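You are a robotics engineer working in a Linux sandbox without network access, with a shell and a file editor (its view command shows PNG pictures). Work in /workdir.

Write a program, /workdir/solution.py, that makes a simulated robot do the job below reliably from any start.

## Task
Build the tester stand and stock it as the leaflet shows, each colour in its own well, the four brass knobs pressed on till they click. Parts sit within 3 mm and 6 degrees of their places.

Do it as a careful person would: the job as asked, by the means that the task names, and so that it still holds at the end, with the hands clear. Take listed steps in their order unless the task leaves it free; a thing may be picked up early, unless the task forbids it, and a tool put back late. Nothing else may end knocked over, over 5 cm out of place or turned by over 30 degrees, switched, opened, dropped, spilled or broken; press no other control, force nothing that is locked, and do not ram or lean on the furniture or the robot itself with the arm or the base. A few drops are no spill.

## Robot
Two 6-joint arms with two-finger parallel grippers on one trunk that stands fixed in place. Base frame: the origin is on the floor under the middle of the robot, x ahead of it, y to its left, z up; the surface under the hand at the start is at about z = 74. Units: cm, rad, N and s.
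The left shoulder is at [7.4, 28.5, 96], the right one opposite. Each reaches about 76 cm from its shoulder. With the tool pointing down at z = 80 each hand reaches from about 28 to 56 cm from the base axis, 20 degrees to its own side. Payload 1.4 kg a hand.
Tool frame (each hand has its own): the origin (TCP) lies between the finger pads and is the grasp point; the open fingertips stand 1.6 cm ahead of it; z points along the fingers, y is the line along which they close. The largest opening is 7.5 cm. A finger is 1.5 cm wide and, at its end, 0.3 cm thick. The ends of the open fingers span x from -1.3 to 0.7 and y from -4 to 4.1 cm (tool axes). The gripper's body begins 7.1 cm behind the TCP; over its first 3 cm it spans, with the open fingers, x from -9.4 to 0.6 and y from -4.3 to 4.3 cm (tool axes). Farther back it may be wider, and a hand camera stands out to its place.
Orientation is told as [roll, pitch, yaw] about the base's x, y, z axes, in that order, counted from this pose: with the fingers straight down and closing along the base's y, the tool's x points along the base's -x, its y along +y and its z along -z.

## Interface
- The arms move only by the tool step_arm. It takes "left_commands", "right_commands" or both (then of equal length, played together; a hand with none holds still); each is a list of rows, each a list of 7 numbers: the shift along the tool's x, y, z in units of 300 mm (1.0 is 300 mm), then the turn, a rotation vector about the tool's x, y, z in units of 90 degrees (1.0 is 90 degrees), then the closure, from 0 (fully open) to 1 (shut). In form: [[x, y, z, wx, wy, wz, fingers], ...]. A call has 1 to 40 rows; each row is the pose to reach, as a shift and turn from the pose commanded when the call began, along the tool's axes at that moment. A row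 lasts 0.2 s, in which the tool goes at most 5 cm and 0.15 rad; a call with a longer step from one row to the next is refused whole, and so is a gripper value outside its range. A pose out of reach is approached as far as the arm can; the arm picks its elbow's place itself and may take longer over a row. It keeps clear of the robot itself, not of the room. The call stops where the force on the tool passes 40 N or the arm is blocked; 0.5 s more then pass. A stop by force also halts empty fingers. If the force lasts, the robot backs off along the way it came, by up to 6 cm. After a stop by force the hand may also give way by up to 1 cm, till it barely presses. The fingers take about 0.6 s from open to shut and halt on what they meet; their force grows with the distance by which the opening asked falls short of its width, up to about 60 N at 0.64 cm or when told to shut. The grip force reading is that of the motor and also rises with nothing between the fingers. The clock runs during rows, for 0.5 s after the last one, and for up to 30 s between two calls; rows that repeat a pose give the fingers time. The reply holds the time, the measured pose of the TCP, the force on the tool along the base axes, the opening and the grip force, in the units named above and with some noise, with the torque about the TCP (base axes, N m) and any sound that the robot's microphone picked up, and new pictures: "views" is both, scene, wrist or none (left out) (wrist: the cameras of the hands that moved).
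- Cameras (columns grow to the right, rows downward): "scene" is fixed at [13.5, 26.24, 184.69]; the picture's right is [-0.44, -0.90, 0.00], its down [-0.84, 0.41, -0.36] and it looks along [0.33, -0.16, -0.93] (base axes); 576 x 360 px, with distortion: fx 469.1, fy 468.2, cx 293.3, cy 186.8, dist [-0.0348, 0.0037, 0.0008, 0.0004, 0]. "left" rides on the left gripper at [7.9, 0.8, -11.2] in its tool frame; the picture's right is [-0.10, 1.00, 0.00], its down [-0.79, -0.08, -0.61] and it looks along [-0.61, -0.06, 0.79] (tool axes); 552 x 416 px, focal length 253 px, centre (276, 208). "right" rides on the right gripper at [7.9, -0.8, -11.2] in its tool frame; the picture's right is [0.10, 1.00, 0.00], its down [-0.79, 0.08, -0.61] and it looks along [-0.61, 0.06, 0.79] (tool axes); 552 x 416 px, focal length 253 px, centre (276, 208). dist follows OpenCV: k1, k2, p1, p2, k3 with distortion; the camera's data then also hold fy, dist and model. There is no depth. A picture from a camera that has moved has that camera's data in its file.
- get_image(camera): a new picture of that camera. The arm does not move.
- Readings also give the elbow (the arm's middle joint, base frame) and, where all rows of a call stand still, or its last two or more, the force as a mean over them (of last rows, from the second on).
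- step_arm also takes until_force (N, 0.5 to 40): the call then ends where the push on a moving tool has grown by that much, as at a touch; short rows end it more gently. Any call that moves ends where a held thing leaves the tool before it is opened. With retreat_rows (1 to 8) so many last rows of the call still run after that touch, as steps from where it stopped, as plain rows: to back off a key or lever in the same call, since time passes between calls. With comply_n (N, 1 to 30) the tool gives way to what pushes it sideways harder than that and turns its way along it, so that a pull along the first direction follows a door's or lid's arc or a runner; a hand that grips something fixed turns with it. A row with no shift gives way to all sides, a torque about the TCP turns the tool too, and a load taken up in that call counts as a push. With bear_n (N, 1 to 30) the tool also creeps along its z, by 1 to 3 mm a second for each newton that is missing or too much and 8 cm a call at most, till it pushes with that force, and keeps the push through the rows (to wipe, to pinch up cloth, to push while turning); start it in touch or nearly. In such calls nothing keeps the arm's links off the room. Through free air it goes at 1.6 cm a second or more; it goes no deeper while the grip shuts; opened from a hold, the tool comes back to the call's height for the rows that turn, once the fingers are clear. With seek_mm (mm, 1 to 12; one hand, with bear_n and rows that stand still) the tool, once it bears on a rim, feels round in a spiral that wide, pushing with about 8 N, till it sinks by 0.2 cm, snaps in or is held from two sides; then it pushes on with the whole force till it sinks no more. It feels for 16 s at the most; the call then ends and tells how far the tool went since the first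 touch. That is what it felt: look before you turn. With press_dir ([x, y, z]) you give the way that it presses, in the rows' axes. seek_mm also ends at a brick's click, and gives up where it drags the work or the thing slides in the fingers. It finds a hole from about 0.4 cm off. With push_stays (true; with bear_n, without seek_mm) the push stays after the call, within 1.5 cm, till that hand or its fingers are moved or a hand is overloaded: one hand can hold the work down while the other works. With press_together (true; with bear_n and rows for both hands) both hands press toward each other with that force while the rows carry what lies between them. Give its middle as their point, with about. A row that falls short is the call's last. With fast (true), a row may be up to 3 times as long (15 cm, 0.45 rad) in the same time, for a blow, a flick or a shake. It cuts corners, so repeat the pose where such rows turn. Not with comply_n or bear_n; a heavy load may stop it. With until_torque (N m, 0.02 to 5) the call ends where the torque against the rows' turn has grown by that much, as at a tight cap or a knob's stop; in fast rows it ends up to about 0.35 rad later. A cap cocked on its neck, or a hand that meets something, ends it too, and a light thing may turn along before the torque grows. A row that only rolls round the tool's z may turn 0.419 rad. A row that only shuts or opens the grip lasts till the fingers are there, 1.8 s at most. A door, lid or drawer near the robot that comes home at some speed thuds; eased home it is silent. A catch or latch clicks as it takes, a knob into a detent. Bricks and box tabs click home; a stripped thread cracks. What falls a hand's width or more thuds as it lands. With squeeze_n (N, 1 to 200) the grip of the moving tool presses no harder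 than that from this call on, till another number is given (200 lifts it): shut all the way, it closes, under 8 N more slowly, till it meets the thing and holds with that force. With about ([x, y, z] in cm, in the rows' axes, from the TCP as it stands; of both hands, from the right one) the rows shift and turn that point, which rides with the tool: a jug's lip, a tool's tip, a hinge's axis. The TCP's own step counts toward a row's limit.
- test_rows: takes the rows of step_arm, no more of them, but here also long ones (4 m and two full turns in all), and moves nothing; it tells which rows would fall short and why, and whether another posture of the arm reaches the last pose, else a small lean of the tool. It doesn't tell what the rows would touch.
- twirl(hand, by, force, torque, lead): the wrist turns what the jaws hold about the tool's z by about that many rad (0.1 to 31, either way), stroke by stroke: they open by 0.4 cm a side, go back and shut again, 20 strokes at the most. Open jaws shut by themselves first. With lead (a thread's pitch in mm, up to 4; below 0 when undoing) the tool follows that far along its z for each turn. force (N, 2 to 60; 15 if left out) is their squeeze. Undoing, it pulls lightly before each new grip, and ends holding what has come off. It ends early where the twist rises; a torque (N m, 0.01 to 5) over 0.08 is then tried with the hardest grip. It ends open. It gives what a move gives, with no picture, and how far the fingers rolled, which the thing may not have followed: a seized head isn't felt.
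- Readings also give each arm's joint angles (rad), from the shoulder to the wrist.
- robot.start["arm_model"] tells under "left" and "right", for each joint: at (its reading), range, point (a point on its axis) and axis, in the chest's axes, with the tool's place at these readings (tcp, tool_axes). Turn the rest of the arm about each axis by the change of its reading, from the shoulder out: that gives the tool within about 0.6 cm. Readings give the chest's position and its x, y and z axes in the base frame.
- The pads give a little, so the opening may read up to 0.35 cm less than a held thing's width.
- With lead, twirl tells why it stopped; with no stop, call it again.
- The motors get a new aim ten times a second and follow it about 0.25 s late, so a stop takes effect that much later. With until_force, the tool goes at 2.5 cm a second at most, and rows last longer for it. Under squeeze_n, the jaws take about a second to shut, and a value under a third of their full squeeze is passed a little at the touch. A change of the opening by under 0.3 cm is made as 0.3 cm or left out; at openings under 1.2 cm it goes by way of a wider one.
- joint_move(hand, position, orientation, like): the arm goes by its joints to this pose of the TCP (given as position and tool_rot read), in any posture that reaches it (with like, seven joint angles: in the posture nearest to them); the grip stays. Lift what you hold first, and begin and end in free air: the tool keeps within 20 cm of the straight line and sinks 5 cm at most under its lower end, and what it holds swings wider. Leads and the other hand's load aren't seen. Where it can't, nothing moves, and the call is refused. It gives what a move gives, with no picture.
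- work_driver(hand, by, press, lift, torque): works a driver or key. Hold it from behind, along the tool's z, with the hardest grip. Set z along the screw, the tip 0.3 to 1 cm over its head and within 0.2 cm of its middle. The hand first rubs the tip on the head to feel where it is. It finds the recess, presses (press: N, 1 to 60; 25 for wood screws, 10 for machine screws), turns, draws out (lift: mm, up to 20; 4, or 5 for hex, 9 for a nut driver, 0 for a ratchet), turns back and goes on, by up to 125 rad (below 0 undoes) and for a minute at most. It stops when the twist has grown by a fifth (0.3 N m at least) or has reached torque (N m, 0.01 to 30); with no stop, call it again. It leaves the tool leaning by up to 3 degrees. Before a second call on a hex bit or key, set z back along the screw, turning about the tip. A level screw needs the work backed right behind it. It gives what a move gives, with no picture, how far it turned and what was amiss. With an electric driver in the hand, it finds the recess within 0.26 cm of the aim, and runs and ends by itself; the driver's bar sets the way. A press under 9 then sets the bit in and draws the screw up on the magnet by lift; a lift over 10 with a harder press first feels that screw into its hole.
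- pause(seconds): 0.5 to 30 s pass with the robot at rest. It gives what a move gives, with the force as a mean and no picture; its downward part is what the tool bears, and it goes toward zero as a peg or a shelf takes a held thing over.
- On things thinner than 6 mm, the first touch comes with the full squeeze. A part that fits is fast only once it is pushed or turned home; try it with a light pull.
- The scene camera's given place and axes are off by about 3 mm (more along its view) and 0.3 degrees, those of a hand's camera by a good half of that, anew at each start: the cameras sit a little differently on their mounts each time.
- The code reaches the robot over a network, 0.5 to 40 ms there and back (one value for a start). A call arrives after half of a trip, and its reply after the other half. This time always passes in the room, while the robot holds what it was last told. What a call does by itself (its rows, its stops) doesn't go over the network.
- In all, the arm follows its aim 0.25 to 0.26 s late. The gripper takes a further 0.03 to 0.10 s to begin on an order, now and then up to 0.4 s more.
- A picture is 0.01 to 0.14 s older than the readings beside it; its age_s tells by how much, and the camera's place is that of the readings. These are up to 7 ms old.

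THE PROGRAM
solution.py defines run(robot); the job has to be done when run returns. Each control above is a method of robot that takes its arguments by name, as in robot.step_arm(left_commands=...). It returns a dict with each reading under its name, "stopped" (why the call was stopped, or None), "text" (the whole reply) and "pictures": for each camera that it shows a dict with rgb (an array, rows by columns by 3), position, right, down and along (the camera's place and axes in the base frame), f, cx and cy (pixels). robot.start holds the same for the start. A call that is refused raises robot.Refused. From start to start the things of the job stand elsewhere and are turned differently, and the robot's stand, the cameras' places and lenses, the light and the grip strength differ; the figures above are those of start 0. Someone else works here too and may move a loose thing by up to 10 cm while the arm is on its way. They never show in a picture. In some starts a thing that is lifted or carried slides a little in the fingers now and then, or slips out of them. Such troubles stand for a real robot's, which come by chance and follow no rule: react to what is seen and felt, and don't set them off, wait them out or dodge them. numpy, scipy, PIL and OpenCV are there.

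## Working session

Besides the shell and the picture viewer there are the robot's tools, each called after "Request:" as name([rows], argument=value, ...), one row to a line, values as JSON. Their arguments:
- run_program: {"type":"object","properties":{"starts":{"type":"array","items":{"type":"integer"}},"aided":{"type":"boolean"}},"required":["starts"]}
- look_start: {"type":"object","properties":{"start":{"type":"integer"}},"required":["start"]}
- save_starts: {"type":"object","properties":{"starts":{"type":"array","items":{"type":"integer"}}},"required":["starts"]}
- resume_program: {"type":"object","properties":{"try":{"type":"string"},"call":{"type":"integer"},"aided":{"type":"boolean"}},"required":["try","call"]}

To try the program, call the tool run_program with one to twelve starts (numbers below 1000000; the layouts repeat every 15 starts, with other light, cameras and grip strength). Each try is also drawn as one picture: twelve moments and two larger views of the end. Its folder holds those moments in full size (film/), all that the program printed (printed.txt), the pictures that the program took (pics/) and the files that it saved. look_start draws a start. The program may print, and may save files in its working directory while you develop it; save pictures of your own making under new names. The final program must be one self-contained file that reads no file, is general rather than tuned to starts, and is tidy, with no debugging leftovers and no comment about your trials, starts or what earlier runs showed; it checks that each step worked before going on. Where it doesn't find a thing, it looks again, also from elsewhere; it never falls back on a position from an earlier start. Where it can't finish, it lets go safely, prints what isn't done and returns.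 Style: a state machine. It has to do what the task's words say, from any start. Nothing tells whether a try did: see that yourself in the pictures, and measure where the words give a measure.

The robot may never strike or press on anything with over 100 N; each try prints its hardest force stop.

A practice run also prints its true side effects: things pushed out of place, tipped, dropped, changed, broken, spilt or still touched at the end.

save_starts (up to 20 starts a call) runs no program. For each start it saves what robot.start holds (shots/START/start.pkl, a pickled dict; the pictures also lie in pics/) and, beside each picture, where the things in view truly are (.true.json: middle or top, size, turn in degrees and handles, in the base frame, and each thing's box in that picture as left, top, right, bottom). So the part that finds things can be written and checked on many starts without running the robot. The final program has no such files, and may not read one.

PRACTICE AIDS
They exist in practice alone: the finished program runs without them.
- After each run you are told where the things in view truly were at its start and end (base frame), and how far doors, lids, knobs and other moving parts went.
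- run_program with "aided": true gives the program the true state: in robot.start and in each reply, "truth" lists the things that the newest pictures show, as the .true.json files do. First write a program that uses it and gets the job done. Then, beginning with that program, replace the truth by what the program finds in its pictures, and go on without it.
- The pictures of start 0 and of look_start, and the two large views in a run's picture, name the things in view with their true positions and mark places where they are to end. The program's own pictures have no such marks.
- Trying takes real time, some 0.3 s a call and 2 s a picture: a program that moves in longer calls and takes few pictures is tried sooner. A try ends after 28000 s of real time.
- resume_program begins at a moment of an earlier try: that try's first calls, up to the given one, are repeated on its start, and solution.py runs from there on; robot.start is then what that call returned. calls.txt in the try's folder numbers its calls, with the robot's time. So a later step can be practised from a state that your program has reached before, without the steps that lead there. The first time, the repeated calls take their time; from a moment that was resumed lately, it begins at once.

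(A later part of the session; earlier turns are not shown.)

```bash
cd /workdir && cat src/60_arm.py
```

```text
# ---------------------------------------------------------------- moving the arms

HAND_MIDDLE = (-3.0, 0.0, -10.0)
DOWNWARD, LONGEST_LEAD = np.eye(6)[1], 11.2
HAND_CORNERS = [(8.9, 0, -12.3), (0, 2, -1), (0, -2, -1), (-8, 3, -8), (-8, -3, -8)]
TRUNK = Shape(boxes=[(-20, -70, 0, 15.5, 70, 86)], rods=[(x, y, 6.0, 80, 100) for x, y, _ in SHOULDER.values()])


class Trouble(Exception):
    """Something did not go as it should."""


class NoWay(Trouble):
    """A move was given up before it began."""


class Arm(Limb):
    """A soft arm: a joint only moves while its command leads it by enough to overcome its friction."""

    STIFFNESS = np.array([80.0, 80.0, 80.0, 10.0, 10.0, 10.0])
    FRICTION = np.array([4.3, 1.7, 12, 8.6, 10.5, 10.6]) / 1000
    FRICTION_PER_CM = np.array([0, 0.48, 0, 0.8, 0.6, 0]) / 1000
    SMALLEST_STEP = np.array([2.5, 4, 4, 3, 3, 3]) / 1000
    RUN_UP = np.array([7, 8, 8, 14, 14, 12]) / 1000
    HEADING = np.array([1, 1, -1, -1, 1, 1])

    def __init__(self, body, side):
        super().__init__(body.belief, side)
        self.body, self.drift = body, np.zeros(6)
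        self.command = self.load = self.white = None
        self.closure, self.synced = 0.0, False

    @property
    def other(self):
        return self.body.right if self.side == "left" else self.body.left

    def spheres(self, q, width, load):
        """Centres (a row for each set of joints) and radii of spheres that cover arm, hand and load."""
        own = hand_spheres(width)
        if load and self.load:
            points = apply(self.load.place, self.load.shape.edges[::4, :3])
            own = np.vstack([own, np.c_[points, np.full(len(points), 0.1)]])
        centres = np.concatenate([apply(self.pose_at(q), own[:, :3]), apply(self.stand, link_spheres(self.side, q + self.offsets))], -2)
        return centres, np.r_[own[:, 3], np.full(5, LINK_RADIUS)]

    def clearance(self, q, things, width=None, load=True, cap=3.0, other_at=None):
        """The least gap, at each set of joints, to the table, the things and the other arm at the joints given for it."""
        centres, radii = self.spheres(q, self.width if width is None else width, load)
        gaps = np.minimum(clearance(centres, radii, [t for t in things if t is not self.load], cap), (centres[..., 2] - radii).min(1) - TABLE)
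        corners = apply(forward(self.side, q), HAND_CORNERS)
        gaps = np.minimum(gaps, TRUNK.distance(corners.reshape(-1, 3)).reshape(len(q), -1).min(1) - 2.6)
        return gaps if other_at is None else np.minimum(gaps, self.gap_to_other(q, other_at))

    def gap_to_other(self, q, other_at):
        """The room, at each set of joints, beyond what the robot keeps between its arms; it keeps more round the wrists and links."""
        (mine, radii), (theirs, sizes) = self.spheres(q, self.width, True), self.other.spheres(other_at, self.other.width, True)
        a, b = ((r > 0.9) | (np.arange(len(r)) % 5 == 0) for r in (radii, sizes))
        return (norm(mine[:, a, None] - theirs[b], axis=-1) - 1.5 * (radii[a, None] + sizes[b])).min((1, 2)) - 3.0

    def rows(self, commands):
        back = inv(forward(self.side, self.command))
        scale = np.repeat([30, np.pi / 2], 3)
        return [[*map(float, untwist(back @ forward(self.side, q)) / scale), self.closure] for q in commands]

    def play(self, commands, **options):
        """Sends joint commands, a row for each and more where a step would be too long."""
        rows = [self.command]
        for q in commands:
            q = within_reach(q)
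            step = untwist(inv(forward(self.side, rows[-1])) @ forward(self.side, q))
            parts = int(max(norm(step[:3]) / 4.3, norm(step[3:]) / 0.13)) + 1
            rows += list(np.linspace(rows[-1], q, parts + 1)[1:])
        for first in range(1, len(rows), 40):
            chunk = rows[first:first + 40]
            reply = self.body.call("step_arm", **{f"{self.side}_commands": self.rows(chunk)}, **options)
            self.command = chunk[-1]
            if reply["stopped"] or "out of reach" in reply["text"]:
                self.body.lose_commands()
                raise Trouble(f"the {self.side} arm {reply['stopped'] or 'fell short'}")
            if self.load and not self.holds(self.load):
                raise Trouble(f"the {self.load.name} has slipped out")

    def sync(self):
        """Sets the command anew, in free air, so that it is known exactly."""
        command = within_reach(self.command_for(self.q), 0.03)
        T = forward(self.side, command)
        angles = Rotation.from_matrix(T[:3, :3] @ TOOL_DOWN).as_euler("xyz")
        with suppress(NoWay):
            reply = self.body.call("joint_move", hand=self.side, position=T[:3, 3].tolist(), orientation=angles.tolist())
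            self.command, self.synced = command, True
            if reply["stopped"]:
                self.body.lose_commands()

    def lead_against(self, q, force, point, torque=(0, 0, 0)):
        """The lead with which the joints exert a force at a point, and a torque in N cm."""
        return np.r_[force, torque] @ self.jacobian(q, point) / 100 / self.STIFFNESS

    def command_for(self, q, heading=0):
        """The command that brings the joints to q when they come with the signs of heading; for zero, that keeps them there."""
        pose = self.pose_at(q)
        levers = np.abs(self.jacobian(q, apply(pose, HAND_MIDDLE))[2])
        command = q + self.drift + np.sign(heading) * (self.FRICTION + self.FRICTION_PER_CM * levers)
        if self.load:
            command += self.lead_against(q, self.load.grip.weight * UP, apply(pose @ self.load.place, self.load.shape.middle))
        return command

    def lever(self, point):
        """How far a point on the tool sinks for a radian of the shoulder."""
        return -self.jacobian(self.q, point)[2, 1]

    def follow(self, path, rest=2):
        """Takes the joints through a path; those with next to nothing to do stay where they are."""
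        path = np.vstack([self.q, path])
        idle = np.abs(path - self.q).max(0) < self.SMALLEST_STEP
        path[:, idle] = self.q[idle]
        commands = [self.command_for(q, q - before) for before, q in zip(path, path[1:])]
        self.via = [q for q in path[1:-1] if norm(q - path[-1]) > 0.05]
        self.play(commands + commands[-1:] * rest)

    def approach(self, goal):
        """Backs off the joints that have to move, toward the robot, and brings them in from there; learns from what they miss."""
        moving = goal != self.q
        heading = self.HEADING * moving
        run_up, goal = self.RUN_UP * heading, goal + self.lag * moving + self.PLAY * heading
        self.via = [goal - 2 * run_up]
        self.play([self.command_for(goal - run_up, -heading)] * 2
                  + [self.command_for(goal - share * run_up, heading) for share in (1, 0.5, 0, 0, 0)])
        if norm((self.pose_at(goal) - self.pose)[:3, 3]) > 0.9:
            raise Trouble(f"something is in the way of the {self.side} hand")
        self.drift += 0.25 * moving * np.clip(goal - self.q, -self.RUN_UP, self.RUN_UP)
        self.drift = np.clip(self.drift, -self.RUN_UP, self.RUN_UP)

    def straight(self, pose, pace=0.6, rest=2):
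        """Moves the tool along a straight line, by pace cm a row."""
        start = self.pose
        step = untwist(inv(start) @ pose)
        count = int(max(norm(step[:3]), 25 * norm(step[3:])) / pace) + 1
        path = self.joints_for(np.array([start @ twist(step * share) for share in np.arange(1, count + 1) / count]))
        if joint_room(path).min() < -0.1:
            raise NoWay(f"the {self.side} arm can't reach")
        self.follow(path, rest)

    def withdraw(self, distance):
        """Backs the hand away, as nearly along its way out as the arm reaches."""
        inward = (SHOULDER[self.side] - self.pose[:3, 3]) * (1, 1, 0)
        ways = [way_out(self.pose) + share * inward / norm(inward) for share in (0, 0.2, 0.4, 0.7)] + [UP]
        poses = frame(p=distance * np.array(ways)) @ self.pose
        self.straight(poses[np.minimum(joint_room(self.joints_for(poses)), 0).argmax()], pace=0.9)

    def travel(self, goal, things):
        if not self.synced:
            self.sync()
        stops = route(self, goal, things)
        path = []
        for start, end in zip(stops, stops[1:]):
            count = int(sweep(self, start, end) / 2.6 + 2.5)
            shares = np.arange(1, count + 1) / count
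            path += list(start + np.outer(shares - 0.6 * np.sin(2 * np.pi * shares) / (2 * np.pi), end - start))
        self.follow(path, rest=3)

    def nearest(self, rider, goal, leeway, free):
        """The joints that bring a frame riding on the tool nearest to the goal when only the free ones move, and the miss in leeways."""
        q = self.q.copy()
        for _ in range(3):
            T = self.pose_at(q) @ rider
            miss = untwist(inv(T) @ goal) / leeway
            J = block_diag(T[:3, :3].T, T[:3, :3].T) @ self.jacobian(q, T[:3, 3]) / leeway[:, None]
            q[free] += np.linalg.pinv(J[:, free]) @ miss
        return q, norm(miss)

    def miss(self, rider, goal, leeway, hover):
        """How far the rider is off the goal; from a hover, how far it would be once the shoulder alone had lowered it."""
        height = (self.pose @ rider - goal)[2, 3]
        if hover and not 0.35 * hover < height < 1.8 * hover:
            return np.inf
        return self.nearest(rider, goal, leeway, [1] if hover else [])[1]

    def aim(self, rider, goal, leeway, hover=0.0):
        """Works at the miss until it is small, with no more joints than need be, since each comes to rest a little at random."""
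        for attempt in range(10):
            if self.miss(rider, goal, leeway, hover) < 1 + 0.06 * attempt:
                break
            for free in ([0, 4, 5], [3], [0, 3, 4, 5], [1, 2, 3], [0, 1, 2, 3, 4, 5]):
                q, miss = self.nearest(rider, goal, leeway, sorted({*free, 1}) if hover else free)
                if miss < 0.7:
                    break
            if hover:
                q[1] -= hover / self.lever(goal[:3, 3])
                if 1 not in free and abs(q[1] - self.q[1]) * self.lever(goal[:3, 3]) < 0.4 * hover:
                    q[1] = self.q[1]
            self.approach(q)

    def bear(self, goal, force, point, rows=2):
        """Heads for the goal, and presses down with a force at a point on the tool once there."""
        heading = np.where(np.abs(goal - self.q) < self.SMALLEST_STEP, 0, goal - self.q)
        command = self.command_for(goal, heading) + self.lead_against(goal, -force * UP, point)
        self.play([(self.command + command) / 2] + [command] * (rows - 1))

    def push(self, goal, force, point):
        """Presses down hard. Where that takes too long a lead, the push leans toward the line from the wrist, where the arm is stiffer."""
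        stiff = point - apply(self.stand, linkage(self.side, goal + self.offsets)[1][3])
        for share in np.linspace(0, 1, 11):
            lead = self.lead_against(goal, -force * (UP + share * stiff * (1, 1, 0) / stiff[2]), point)
            command = self.command_for(goal, lead) + lead
            if norm((self.pose_at(command) - self.pose)[:3, 3]) < LONGEST_LEAD:
                break
        self.play([command] * 2)

    def wiggle(self, goal, force, point, sideways, arm_length):
        """Eases off, then presses down lightly while a sideways force goes round and a twist goes to and fro."""
        command = self.command_for(goal, DOWNWARD) + self.lead_against(goal, -force * UP, point)
        leads = [self.lead_against(goal, sideways * np.array([np.cos(a), np.sin(a), 0]), point, sideways * arm_length * np.sin(0.75 * a) * UP)
                 for a in np.arange(16) * np.pi / 4]
        self.play([self.command_for(goal, -DOWNWARD)] * 2 + [command + lead for lead in leads] + [command] * 2)

    def sink(self, landing, depth):
        """Lowers the load to the landing and on into its seat, wiggling it where it stalls. Returns how deep it went."""
        def gone():
            return ((top - self.pose) @ self.load.place)[2, 3]

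        top, stalls = self.pose_at(landing), 0
        point = (top @ self.load.place)[:3, 3]
        self.follow([(self.q + landing) / 2, landing + DOWNWARD * 0.2 / self.lever(point)], rest=0)
        while gone() < depth + 0.3 and stalls <= (0 if gone() > depth - min(0.3, 0.4 * depth) else 5 if gone() > 0.1 else 3):
            before = gone()
            goal = self.joints_for(shift(z=-before - (0.05 if stalls else 0.15 if before < 0.1 else 0.45)) @ top)
            if stalls:
                self.wiggle(goal, 1.5, point, 1.0 + 0.8 * stalls, 3 + 0.6 * self.load.shape.high[:2].max())
            else:
                self.bear(goal, 2.0, point)
            stalls = 0 if gone() - before > (0.15 if stalls else 0.06) else stalls + 1
        return gone()

    def set_down(self):
        """Lowers the load until something bears it."""
        for _ in range(60):
            before, point = self.pose[2, 3], (self.pose @ self.load.place)[:3, 3]
            self.bear(self.joints_for(shift(z=-0.6) @ self.pose), 1.0, point, rows=3)
            if before - self.pose[2, 3] < 0.1:
                break

    def drag(self, poses):
        """Takes the tool through poses against friction, adding to each joint's lead what it falls short."""
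        extra, most = np.zeros(6), np.array([7, 7, 5, 3, 3, 1.5]) / self.STIFFNESS
        for goal in self.joints_for(poses):
            command = self.command_for(goal, goal - self.q) + extra
            self.play([(self.command + command) / 2, command, command])
            extra = np.clip(extra + 0.6 * (goal - self.q), -most, most)

    def rest(self, rows=1, **options):
        """Takes the strain off the joints."""
        self.play([self.command_for(self.q)] * rows, **options)

    def set_opening(self, width):
        """The opening that the fingers are to take with the next rows."""
        self.closure = max(0.0, 1 - width / 7.5)

    def holds(self, thing):
        return self.closure == 1 and abs(self.width - thing.grip.size) < 0.28

    def shut(self, squeeze):
        self.closure = 1.0
        self.rest(6, squeeze_n=squeeze)


class Body:
    """Both arms and the line to the robot."""

    def __init__(self, robot, belief):
        self.robot, self.belief, self.clicked = robot, belief, False
        self.left, self.right = self.arms = Arm(self, "left"), Arm(self, "right")
        self.read(robot.start)
        self.lose_commands()

    def lose_commands(self):
        """At the start and after a stop, all that is known of either arm's command is that it is near the reading."""
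        for arm in self.arms:
            arm.command, arm.synced = arm.q, False

    def read(self, reply):
        for arm in self.arms:
            arm.read(reply)
        self.clicked |= any(sound in str(reply.get("heard")) for sound in ("snap", "click"))
        return reply

    def call(self, control, **arguments):
        try:
            return self.read(getattr(self.robot, control)(**arguments))
        except self.robot.Refused as refusal:
            raise NoWay(f"{control} was refused: {refusal}") from None

    def picture(self, data, arm):
        picture = Picture(data, arm, arm.white)
        picture.block_fingers(arm.other, 5)
        centres, radii = arm.other.spheres(arm.other.q, arm.other.width, False)
        picture.block_spheres(centres[radii > 0.9], radii[radii > 0.9] + 0.6)
        arm.white = picture.white
        return picture

    def pictures(self, *arms):
        reply = self.call("step_arm", views="wrist", **{f"{arm.side}_commands": arm.rows([arm.command]) for arm in arms})
        return [self.picture(reply["pictures"][arm.side], arm) for arm in arms]
```

```bash
cd /workdir && cat src/90_job.py
```

```text
# ---------------------------------------------------------------- the job

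VIEWS = [(29, 30, 101, 0, 12), (42, 30, 98, 0, 28), (34, 10, 98, -15, 20), (30, 42, 100, 25, 25), (24, 14, 102, -40, 8)]
PARKS = [VIEWS[0], VIEWS[3], (22, 52, 102, 50, 20)]
GRASP_LEEWAY = np.r_[0.2, 0.13, 0.16, rad([1.5, 3.0, 1.5])]
WATCH_ANGLES = [(80, 35), (60, 22), (95, 24)]
HOVER, MOST_SLIDE = 0.7, 0.7
MOST_MISHAPS, REGRASP_EVERY, MOST_SHOVES = 12, 4, 6


class State(Enum):
    SURVEY = auto()
    CALIBRATE = auto()
    READ_LEAFLET = auto()
    PLAN = auto()
    PLAN_RIGHTING = auto()
    SHOVE = auto()
    PICK = auto()
    CARRY = auto()
    ALIGN = auto()
    INSERT = auto()
    PRESS = auto()
    RELEASE = auto()
    PUT_BACK = auto()
    RECOVER = auto()
    SEARCH = auto()
    GIVE_UP = auto()
    INSPECT = auto()
    STRAIGHTEN = auto()
    FINISH = auto()
    DONE = auto()


def view_joints(arm, view):
    x, y, z, yaw, pitch = view
    return arm.joints_for(tool_pose((x, MIRROR[arm.side] * y, z), MIRROR[arm.side] * rad(yaw), rad(pitch)))


def seat_leeway(thing):
    """How exactly a thing has to be lined up with its seat, as a twist about the middle of its underside."""
    x, y, _ = thing.shape.high
    return np.r_[0.07, 0.07, 0.02, np.minimum([0.12 / y, 0.12 / x], rad(1.5)), rad(10) if thing.grip.round else min(0.05 / max(x, y), rad(2))]


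class Job:
    """A state machine: each state is the method of the same name, which returns the next state."""

    def __init__(self, robot):
        self.belief = Belief()
        self.body, self.scene = Body(robot, self.belief), Scene(self.belief)
        self.arms, self.state = self.body.arms, State.SURVEY
        self.asked, self.steps = [], []
        self.step = self.grasp = self.shoving = self.origin = self.pinch_height = self.spin = self.trouble = None
        self.mishaps = self.shoves = self.inspections = 0

    def run(self):
        while self.state is not State.DONE:
            try:
                self.state = getattr(self, self.state.name.lower())()
            except Trouble as trouble:
                self.trouble, self.mishaps = trouble, self.mishaps + 1
                self.state = State.RECOVER if self.mishaps <= MOST_MISHAPS else State.GIVE_UP

    # ---- helpers

    @property
    def arm(self):
        return self.grasp.arm

    def look(self, arms, *needed):
        """Each needed thing has to be seen or, if it is hidden, held or resting on something that is seen."""
        pictures = self.body.pictures(*arms)
        verdicts = [self.scene.study(picture, needed) for picture in pictures]
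        for thing in needed:
            own, roots = ([verdict.get(t) for verdict in verdicts] for t in (thing, thing.root))
            if not any(own) and (False in own or not any(roots) and thing.carrier not in self.arms):
                raise Trouble(f"the {thing.name} isn't to be seen")
        return pictures

    def look_for(self, thing):
        """Looks from several sides at where a thing should be or, if it is lost, was last seen; True if it is there."""
        lost = not thing.known
        middle = thing.last_seen[None, :3, 3] if lost else apply(thing.pose, [thing.shape.middle])
        for bearing, slope in ((0, 50), (35, 42), (-35, 42)):
            arm = self.body.left if middle[0, 1] > bearing / 5 else self.body.right
            with suppress(Trouble):
                picture = self.view(arm, middle, rad(bearing), slope, 28, *([] if lost else [thing]))
                if picture and (not lost or self.scene.find(picture, thing)):
                    return True
        return False

    def park(self, arm, clear_of):
        """Takes an arm to the post that is farthest from some joints of the other one."""
        posts = [view_joints(arm, view) for view in PARKS]
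        arm.travel(max(posts, key=lambda post: min(arm.other.gap_to_other(clear_of, post).min(), 5)), self.scene.known())

    def travel(self, arm, goal):
        """Takes an arm to the goal. If the way isn't clear, the other arm is parked and, if need be, this one before it."""
        way = np.linspace(arm.q, goal, 10)[1:]
        if arm.gap_to_other(way, arm.other.q).min() > 1.5:
            with suppress(NoWay):
                return arm.travel(goal, self.scene.known())
        try:
            self.park(arm.other, way)
            return arm.travel(goal, self.scene.known())
        except NoWay:
            if arm.load:
                raise
        self.park(arm, arm.other.q[None])
        self.park(arm.other, np.linspace(arm.q, goal, 10)[1:])
        return arm.travel(goal, self.scene.known())

    def view(self, arm, points, bearing, slope, distance, *needed):
        """Takes a picture of the points from about the given side; None if the arm can't get there."""
        goal = viewpoint(arm, points, bearing, slope, distance, self.scene.known())
        if goal is None:
            return None
        arm.set_opening(7.5)
        try:
            self.travel(arm, goal)
        except NoWay:
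            return None
        return self.look([arm], *needed)[0]

    def entry(self, short=0.0, height=0.0):
        """The held thing's pose at the mouth of its seat, or short of it by a share of the way in, and higher."""
        seat = self.step.seat
        return shift(z=height) @ seat.pose @ frame(p=short * seat.way_in + seat.depth * UP) @ self.spin

    def post_watcher(self):
        """Puts the idle hand, if it can get there, where its camera sees the seat from another side than the working one."""
        step, watcher = self.step, self.arm.other
        hold = step.seat.pose @ self.spin @ inv(step.thing.place)
        x, y, _ = step.thing.shape.high
        points = apply(step.seat.pose, lattice((-x, x), (-y, y), step.seat.depth + 0.3))
        bearing = yaw_of(hold[:3, :3] @ TOOL_DOWN)
        aside, slope = WATCH_ANGLES[self.mishaps % len(WATCH_ANGLES)]
        bearing = max(bearing + rad(aside), -0.3) if watcher.side == "right" else min(bearing - rad(aside), 0.3)
        if abs(bearing) > rad(100):
            bearing = 0.0
        planned = self.arm.joints_for(np.array([backed(hold, step.thing.grip.stand_off), hold]))
        goal = viewpoint(watcher, points, bearing, slope, 23, self.scene.known(), planned)
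        if goal is not None and sweep(watcher, watcher.q, goal) > 1:
            watcher.set_opening(7.5)
            with suppress(NoWay):
                watcher.travel(goal, self.scene.known())

    def face(self, site):
        """Takes the open hand to where it stands off from its grasp, and looks. The site is the thing itself or its seat."""
        arm, thing, hold = self.arm, self.grasp.thing, self.grasp.holds[0]
        planned = site.pose
        arm.set_opening(thing.grip.opening)
        self.travel(arm, arm.joints_for(backed(planned @ hold, thing.grip.stand_off)))
        self.look([arm], thing)
        if norm((site.pose - planned)[:3, 3]) > 2.0:
            raise Trouble(f"the {thing.name} has been moved")
        if np.isinf(awkwardness(arm, (site.pose @ hold)[None], 0, thing.grip, self.scene.known(without=[thing]))[0]):
            raise Trouble(f"no room to grasp the {thing.name}")

    def close_in(self, site):
        """Puts the open fingers round the thing."""
        arm, hold, pinch = self.arm, self.grasp.holds[0], frame(p=PINCH)
        arm.straight(backed(site.pose @ hold, 0.4), pace=0.9)
        for _ in range(2):
            arm.aim(pinch, site.pose @ hold @ pinch, GRASP_LEEWAY)
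            self.look([arm], self.grasp.thing)
            if arm.miss(pinch, site.pose @ hold @ pinch, GRASP_LEEWAY, 0) < 2:
                break

    def take_hold(self):
        thing = self.grasp.thing
        self.face(thing)
        self.close_in(thing)
        self.arm.shut(thing.grip.squeeze)
        if not self.arm.holds(thing):
            raise Trouble(f"the fingers didn't close on the {thing.name}")

    def load_height(self):
        """How high the lowest corner of the held thing is over the mouth of its seat."""
        thing, seat = self.step.thing, self.step.seat
        x, y, _ = thing.shape.high
        return apply(thing.pose, lattice((-x, x), (-y, y), 0))[:, 2].min() - seat.pose[2, 3] - seat.depth

    def pinched_at(self):
        """How high on the held thing the fingers are."""
        return apply(inv(self.step.thing.place), PINCH)[2]

    def let_go(self):
        arm, grip = self.arm, self.grasp.thing.grip
        arm.load = None
        arm.rest()
        arm.set_opening(grip.opening)
        arm.rest(3)
        with suppress(NoWay):
            arm.withdraw(grip.stand_off)

    def step_done(self):
        step = self.steps.pop(0)
        if not step.interim:
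            step.thing.settle(step.seat)
            self.mishaps = self.shoves = 0
        return State.PLAN

    # ---- states

    def survey(self):
        for view in VIEWS:
            arms = [arm for arm in self.arms if arm.clearance(view_joints(arm, view)[None], self.scene.known())[0] > 2.5]
            for arm in arms:
                arm.set_opening(7.5)
                self.travel(arm, view_joints(arm, view))
            for picture in self.look(arms):
                for thing in self.scene.missing():
                    self.scene.find(picture, thing)
            if not self.scene.missing() and view is not VIEWS[0]:
                return State.PLAN if self.asked else State.CALIBRATE
        raise Trouble("can't find the " + ", ".join(thing.name for thing in self.scene.missing()))

    def calibrate(self):
        """Views known things from very different postures, which tells how far each arm is off its readings."""
        scene = self.scene
        for arm, outer in zip(self.arms, (scene.rack, scene.tray)):
            for thing, bearing, slope in ((outer, 10, 20), (scene.base, -10, 68), (scene.base, -50, 30)):
                self.view(arm, apply(thing.pose, [(-3, 6 * MIRROR[arm.side], 3)]), rad(bearing) * MIRROR[arm.side], slope, 26)
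            self.travel(arm, view_joints(arm, VIEWS[0]))
        return State.READ_LEAFLET

    def read_leaflet(self):
        scene = self.scene
        for distance, slope in ((22, 25), (25, 35), (21, 15), (30, 30)):
            dots = apply(scene.leaflet.pose @ shift(-0.2), [*PLAN_DOTS, BLANK_PAPER])
            picture = self.view(self.body.right if dots[0, 1] < 0 else self.body.left, dots, yaw_of(scene.easel.pose), slope, distance)
            testers = picture and (scene.read_plan(picture) or scene.find(picture, scene.easel) and scene.read_plan(picture))
            if testers:
                self.asked = leaflet_steps(scene, testers)
                self.steps, self.mishaps = list(self.asked), 0
                return State.PLAN
        raise Trouble("can't read the leaflet")

    def plan(self):
        arms, scene = self.arms, self.scene
        self.step = self.grasp = None
        may_shove = self.shoves < MOST_SHOVES
        if may_shove and len(scene.group(scene.rack)) == 1 and astray(scene.rack, scene.rack.pose):
            self.shoving = shove_back(arms, scene, scene.rack) or clearing_shove(arms, scene)
            if self.shoving:
                return State.SHOVE
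        if not self.steps:
            return State.INSPECT
        step = self.step = self.steps[0]
        if step.seated():
            return self.step_done()
        if self.mishaps > MOST_MISHAPS:
            raise Trouble(f"can't get a good hold of the {step.thing.name}")
        if step.thing.fallen:
            return State.PLAN_RIGHTING
        grasp = grasp_for(arms, scene, step)
        if grasp.cost > EASY_ENOUGH and step.stopover not in (None, step.thing.seat):
            self.steps.insert(0, Step(step.thing, step.stopover, interim=True))
            return State.PLAN
        if grasp.cost > EASY_ENOUGH and may_shove:
            self.shoving = helpful_shove(arms, scene, step, grasp.cost) or np.isinf(grasp.cost) and clearing_shove(arms, scene)
            if self.shoving:
                return State.SHOVE
        if np.isinf(grasp.cost):
            raise Trouble(f"the {step.thing.name} is out of reach")
        self.grasp = grasp
        return State.PICK

    def plan_righting(self):
        """A fallen thing is stood up first. If others leave no room for that, it waits till the next of them is out of the way."""
        grasp = righting_grasp(self.arms, self.scene, self.step.thing)
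        if np.isfinite(grasp.cost):
            self.grasp = grasp
            return State.PICK
        following = next((step for step in self.steps if not step.thing.fallen), None)
        if following is None:
            raise Trouble(f"the {self.step.thing.name} has fallen out of reach")
        self.steps.remove(following)
        self.steps.insert(0, following)
        return State.PLAN

    def shove(self):
        self.grasp, thing = self.shoving.grasp, self.shoving.thing
        self.shoves += 1
        self.take_hold()
        arm, start, thing.shoved = self.arm, thing.pose, True
        hold = inv(start) @ arm.pose
        length = sweep(arm, arm.q, arm.joints_for(self.shoving.pose @ hold))
        try:
            arm.drag(slide(start, self.shoving.pose, np.r_[np.linspace(0, 1, int(length / 1.5) + 3)[1:], 1, 1]) @ hold)
        finally:
            thing.put(None, on_table(arm.pose @ inv(hold)), sliding(start, 0.6, 3))
        self.let_go()
        self.look([arm], thing)
        return State.PLAN

    def pick(self):
        self.take_hold()
        arm, thing = self.arm, self.step.thing
        lift = self.step.sites[0][1]
        self.origin = thing.seat or Seat(None, thing.pose)
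        thing.pinched_by(arm, self.grasp.holds[0])
        arm.load, self.pinch_height, self.body.clicked = thing, self.pinched_at(), False
        arm.straight(shift(z=lift + 0.5) @ arm.pose, pace=0.4, rest=1)
        self.look([arm], thing)
        return State.PUT_BACK if on_its_side(self.origin.pose) else State.CARRY

    def carry(self):
        arm, thing, seat = self.arm, self.step.thing, self.step.seat
        holds = seat.pose @ thing.grip.spins @ inv(thing.place)
        costs = awkwardness(arm, holds, seat.depth + LIFT, thing.grip, self.scene.known())
        if costs.min() > self.grasp.cost + 6 or thing.grip.stands and self.pinched_at() > self.pinch_height + MOST_SLIDE:
            return State.PUT_BACK
        self.spin = thing.grip.spins[costs.argmin()]
        self.travel(arm, arm.joints_for(backed(self.entry(1) @ inv(thing.place), 4.0)))
        self.post_watcher()
        planned = seat.pose
        self.look(self.arms, thing, *seat.guides)
        if norm((seat.pose - planned)[:3, 3]) > 1.5:
            raise Trouble(f"the place for the {thing.name} has been moved")
        arm.straight(self.entry(1, HOVER) @ inv(thing.place), pace=0.8, rest=1)
        if seat.way_in.any():
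            arm.straight(self.entry(0.15, HOVER) @ inv(thing.place))
        if on_its_side(seat.pose):
            arm.set_down()
            return State.RELEASE
        return State.ALIGN

    def align(self):
        arm, thing = self.arm, self.step.thing
        leeway = seat_leeway(thing) * (1 if self.step.seat.depth else 2.5)
        for good_enough in (1.3, 1.5, 1.8, 2.1, 2.5, 3.0):
            arm.aim(thing.place, self.entry(), leeway, HOVER)
            self.look(self.arms, thing, *self.step.seat.guides)
            if arm.miss(thing.place, self.entry(), leeway, HOVER) < good_enough:
                return State.INSERT
            if self.load_height() < -0.1:
                break
        raise Trouble(f"can't line up the {thing.name}")

    def insert(self):
        arm, step, thing = self.arm, self.step, self.step.thing
        landing, _ = arm.nearest(thing.place, self.entry(), seat_leeway(thing), [1])
        arm.sink(landing, step.seat.depth)
        arm.rest()
        thing.loosen(thing.slip(0.08, 1.5))
        self.look(self.arms, thing, *step.seat.guides)
        if step.seat.depth and step.error()[0] > 0.15 + 0.35 * step.seat.depth + 0.2 * step.clicks:
            thing.loosen(thing.slip(0.15, 3))
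            raise Trouble(f"the {thing.name} didn't go in")
        return State.PRESS if step.clicks else State.RELEASE

    def press(self):
        arm, point = self.arm, self.step.thing.pose[:3, 3]
        goal = arm.joints_for(shift(z=-0.3) @ arm.pose)
        for force in range(6, 28, 2):
            arm.push(goal, force, point)
            if self.body.clicked:
                arm.push(goal, 3, point)
                return State.RELEASE
        raise Trouble("the knob didn't click")

    def release(self):
        step, thing = self.step, self.step.thing
        if step.seat.carrier:
            thing.hand_over(step.seat.carrier)
            thing.loosen(spreads(0.1, 1.0))
        else:
            thing.put(None, step.seat.pose, sliding(step.seat.pose, 0.5, 2))
        thing.seat = step.seat.carrier and step.seat
        self.let_go()
        self.look(self.arms, thing, *step.seat.guides)
        if not (step.clicks or step.interim or step.seated()):
            raise Trouble(f"the {thing.name} isn't seated")
        return self.step_done()

    def put_back(self):
        """Makes it the next step to set the load down, so that it can be grasped anew."""
        seat, self.grasp.cost = resting_place(self.arm, self.scene, self.origin)
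        self.step = Step(self.arm.load, seat, interim=True)
        self.steps = [self.step] + [step for step in self.steps if not step.interim]
        self.pinch_height, self.mishaps = self.pinched_at(), self.mishaps + 1
        return State.CARRY

    def recover(self):
        """Gets the hand clear. A load that is still held is tried again or, now and then, put back to be grasped anew."""
        if self.grasp:
            arm, thing = self.arm, self.grasp.thing
            if arm.load and self.step.clicks and self.body.clicked:
                return State.RELEASE
            if arm.load and arm.holds(thing):
                arm.rest()
                with suppress(NoWay):
                    arm.straight(shift(z=np.clip(1.2 - self.load_height(), 0.5, 3.5)) @ arm.pose, pace=0.4)
                self.look(self.arms, thing)
                return State.CARRY if self.mishaps % REGRASP_EVERY else State.PUT_BACK
            if arm.load:
                thing.forget()
                self.steps = [step for step in self.steps if not step.interim]
            if arm.closure == 1 or arm.clearance(arm.q[None], self.scene.known())[0] < 1:
                self.let_go()
        self.grasp = None
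        return State.SEARCH if self.step else State.SURVEY

    def search(self):
        """Looks for the step's thing and its seat; what isn't where it should be is sought all over the table."""
        wanted = [self.step.thing, *self.step.seat.guides]
        for thing in dict.fromkeys([t.root for t in wanted] + wanted):
            if (thing.known or thing.carrier is None) and not self.look_for(thing):
                thing.forget()
        return State.SURVEY if self.scene.missing() else State.PLAN

    def give_up(self):
        """Drops the step and, if they rest on it, the later ones. A load is put back or, failing that, set down where it is."""
        print(f"Giving up: {self.trouble}.")
        scene, step = self.scene, self.step
        self.mishaps = self.shoves = 0
        if step is None:
            return State.FINISH
        vital, pending = step.thing in scene.structure, any(other.thing is step.thing and not other.interim for other in self.steps)
        self.steps = [other for other in self.steps if other.thing is not step.thing and other.thing.known and not vital]
        scene.things = scene.known()
        if self.grasp and self.arm.load:
            if pending:
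                return State.PUT_BACK
            with suppress(Trouble):
                self.arm.set_down()
            step.thing.put(None, step.thing.pose, sliding(step.thing.pose, 1, 5))
            self.let_go()
        return State.PLAN if scene.base.known and scene.rack.known else State.FINISH

    def inspect(self):
        """Looks the stand over from both sides. A loose part that has left its seat is placed once more."""
        scene, self.inspections = self.scene, self.inspections + 1
        loose = [step for step in self.asked if step.done and not step.clicks and step.thing not in scene.structure]
        seen = set()
        for arm in self.arms:
            side = MIRROR[arm.side]
            picture = self.view(arm, apply(scene.base.pose, [(0, 5 * side, 10)]), yaw_of(scene.base.pose) - side * rad(25), 30, 32)
            verdicts = scene.study(picture, [step.thing for step in loose]) if picture else {}
            seen |= {step for step in loose if verdicts.get(step.thing) is not False}
        for step in loose:
            if step not in seen and not self.look_for(step.thing):
                step.thing.forget()
        if self.inspections < 2:
            self.steps = [step for step in loose if not step.done]
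        if not self.steps:
            return State.STRAIGHTEN if scene.board.settled else State.FINISH
        return State.SURVEY if scene.missing() else State.PLAN

    def straighten(self):
        """The name board has play in its slot. If it leans, the fingers narrow round it, short of a grip, till it stands upright."""
        board = self.scene.board
        self.grasp = best_grasp(self.arms, board, [(board.seat.pose, 0, self.scene.known(without=[board]))])
        for _ in range(3 if np.isfinite(self.grasp.cost) else 0):
            board.loosen(spreads(0, (0, 4, 0)))
            self.face(board.seat)
            if tilt_of(board.place) < rad(1.8):
                break
            self.close_in(board.seat)
            self.arm.set_opening(board.grip.size + 0.3)
            self.arm.rest(10)
            self.let_go()
        return State.FINISH

    def finish(self):
        for arm in self.arms:
            with suppress(Trouble):
                arm.set_opening(7.5)
                self.travel(arm, view_joints(arm, VIEWS[0]))
        undone = [f"the {step.thing.name}" for step in self.asked if not step.done] if self.asked else ["the whole stand"]
        if self.scene.rack.known and astray(self.scene.rack, self.scene.rack.pose, 1.15):
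            undone.append("putting back the rack")
        print("Not done: " + ", ".join(undone) + "." if undone else "The stand is built and stocked.")
        return State.DONE


def run(robot):
    Job(robot).run()
```

```bash
cd /workdir && cat dev/sub.py && cat dev/build.py && cat tmp/plan1.py && cat tmp/ly2.py && cat src/10_geom.py | head -40
```

```text
import glob
def sub(f,a,b):
    f=glob.glob(f'/workdir/src/{f}*')[0] if len(f)==2 else f
    s=open(f).read(); assert s.count(a)==1,(f,a,s.count(a)); open(f,'w').write(s.replace(a,b))
def between(f,a,z,b):
    f=glob.glob(f'/workdir/src/{f}*')[0] if len(f)==2 else f
    s=open(f).read(); assert s.count(a)==1,(f,a,s.count(a)); i=s.index(a); k=s.index(z,i+1); open(f,'w').write(s[:i]+b+s[k:])
# build.py [final] [stop=N] [from=RUN:CALL] [extra=file] [nopics]
import sys,glob,base64,os
os.chdir('/workdir'); A=dict((a.split('=')+[1])[:2] for a in sys.argv[1:])
s=''.join(open(f).read() for f in sorted(glob.glob('src/*.py')))
if 'final' not in A:
    s+=open('dev/hooks.py').read()
    if 'stop' in A: s+=f"STOP_AT = {A['stop']}\n"
    if 'nopics' in A: s+="SAVE_PICS = False\n"
    if 'from' in A:
        run,c=A['from'].split(':'); f=max(glob.glob(f'runs/{run}/s{int(c):04d}_*.pkl'),key=lambda f:('_plan' in f,os.path.getmtime(f))); print(f)
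        s+=f"SNAPSHOT, FIRST_CALL = {base64.b64encode(open(f,'rb').read())!r}, {c}\n"
    if 'extra' in A: s+=open(A['extra']).read()
open('solution.py','w').write(s); compile(s,'solution.py','exec'); print(len(s.split('\n')),'lines')
exec(open('tmp/world.py').read())
def simulate(s):
    body,sc=world(s); out=[]; t0=time.time(); arms=body.arms
    for t in sc.roots(): t.home=t.pose
    S=leaflet_steps(sc,list(sc.testers.values())); n=0
    while S and n<40:
        n+=1
        if len(sc.group(sc.rack))==1 and astray(sc.rack,sc.rack.pose):
            sh=shove_back(arms,sc,sc.rack) or clearing_shove(arms,sc)
            out.append(f'[back {sh and sh.thing.name} {sh and round(sh.grasp.cost)}]')
            if sh: sh.thing.place=sh.pose; continue
        st=S[0]; g=grasp_for(arms,sc,st)
        if g.cost>EASY_ENOUGH and st.stopover: S.insert(0,Step(st.thing,st.stopover)); st.stopover=None; continue
        if g.cost>EASY_ENOUGH:
            t1=time.time(); sh=helpful_shove(arms,sc,st,g.cost) or np.isinf(g.cost) and clearing_shove(arms,sc)
            if sh:
                d=sh.pose[:2,3]-sh.thing.pose[:2,3]; out.append(f'[{g.cost:.0f}:{sh.thing.name[:4]} {d[0]:.0f},{d[1]:.0f},{np.degrees(yaw_of(sh.pose)-yaw_of(sh.thing.pose)):.0f} {sh.grasp.arm.side[0]}{sh.grasp.cost:.0f}]'); sh.thing.place=sh.pose; sh.thing.shoved=True; continue
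        e=[g.arm.joints_for(shift(z=l)@p@h)[2] for (p,l),h in zip(st.sites,g.holds)]
        if g.cost>2 or min(e)<.95: out.append(f'{st.thing.name[:3]}{g.arm.side[0].upper()}{g.cost:.1f}@{np.degrees(np.arccos(-g.holds[0][2,2])):.0f}({e[0]:.2f},{e[1]:.2f})')
        st.thing.carrier,st.thing.place,st.thing.seat=st.seat.carrier,st.seat.place,st.seat; S.pop(0)
    off=inv(sc.base.home)@sc.base.pose
    print(s,' '.join(out),f'base {norm(off[:2,3]):.1f}/{np.degrees(yaw_of(off)):.0f} {time.time()-t0:.0f}s',flush=True)
for s in map(int,sys.argv[1:]): simulate(s)
exec(open('tmp/world.py').read())
rng=np.random.default_rng(0)
import collections
for name in sys.argv[1:]:
  C=collections.Counter(); PP=collections.Counter()
  for s in range(15):
    for k in range(6):
        body,sc=world(s); arms=body.arms
        T=list(sc.testers.values()); steps=leaflet_steps(sc,T); t=sc.jar if name=='jar' else T[k]; p0=t.place
        for st in steps:
            if st.thing is t: break
            st.thing.settle(st.seat)
        for n in range(200):
            P=flat(p0[0,3]+rng.normal()*3,p0[1,3]+rng.normal()*3,rng.uniform(-np.pi,np.pi))@t.shape.lying
            if sc.room_around(t,P[None])[0]>0: break
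        t.place=P; site=t.pose,LIFT,sc.known(without=[t]); t0=time.time()
        a=min((Grasp(arm,t,[site,(flat(*arm.middle[:2]),LIFT,[])]) for arm in arms),key=lambda g:g.cost); b=best_grasp(arms,t,[site])
        def pit(g): h=g.holds[0]; return round(np.degrees(np.arctan2((h[:3,2]@np.cross(h[:3,1],UP)),-h[2,2])))
        def d(g):
            h=g.holds[0]; T=t.pose@h; return f"{g.arm.side[0]} {g.cost:.1f} p{pit(g)} side{np.degrees(np.arcsin(T[2,1])):.0f}"
        if b.cost>8: print(s,t.name[:6],apply(P,t.shape.middle)[:2].round(),np.degrees(np.arctan2(P[1,2],P[0,2])).round(),d(a),'|',d(b),f'room {sc.room_around(t,P[None])[0]:.1f}')
        C['right' if a.cost<=8 else 'any' if np.isfinite(b.cost) else 'none']+=1; PP[('r',pit(a)) if a.cost<=8 else ('a',pit(b))]+=1
  print(C,sorted(PP.items()))
from contextlib import suppress
from enum import Enum, auto
from functools import cached_property

import cv2
import numpy as np
from scipy.linalg import block_diag
from scipy.optimize import linear_sum_assignment
from scipy.spatial.transform import Rotation

TABLE = 74.0
UP = np.array([0.0, 0.0, 1.0])
rad = np.radians
norm = np.linalg.norm


# ---------------------------------------------------------------- rigid motions
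# Poses are 4 x 4 matrices in cm; most of these functions also take stacks of them.

def rot_about(axis, angle):
    i, j = (axis + 1) % 3, (axis + 2) % 3
    R = np.zeros(np.shape(angle) + (3, 3))
    R[..., axis, axis] = 1
    R[..., i, i] = R[..., j, j] = np.cos(angle)
    R[..., j, i] = np.sin(angle)
    R[..., i, j] = -R[..., j, i]
    return R


def rot_x(angle):
    return rot_about(0, angle)


def rot_y(angle):
    return rot_about(1, angle)


def rot_z(angle):
    return rot_about(2, angle)
```

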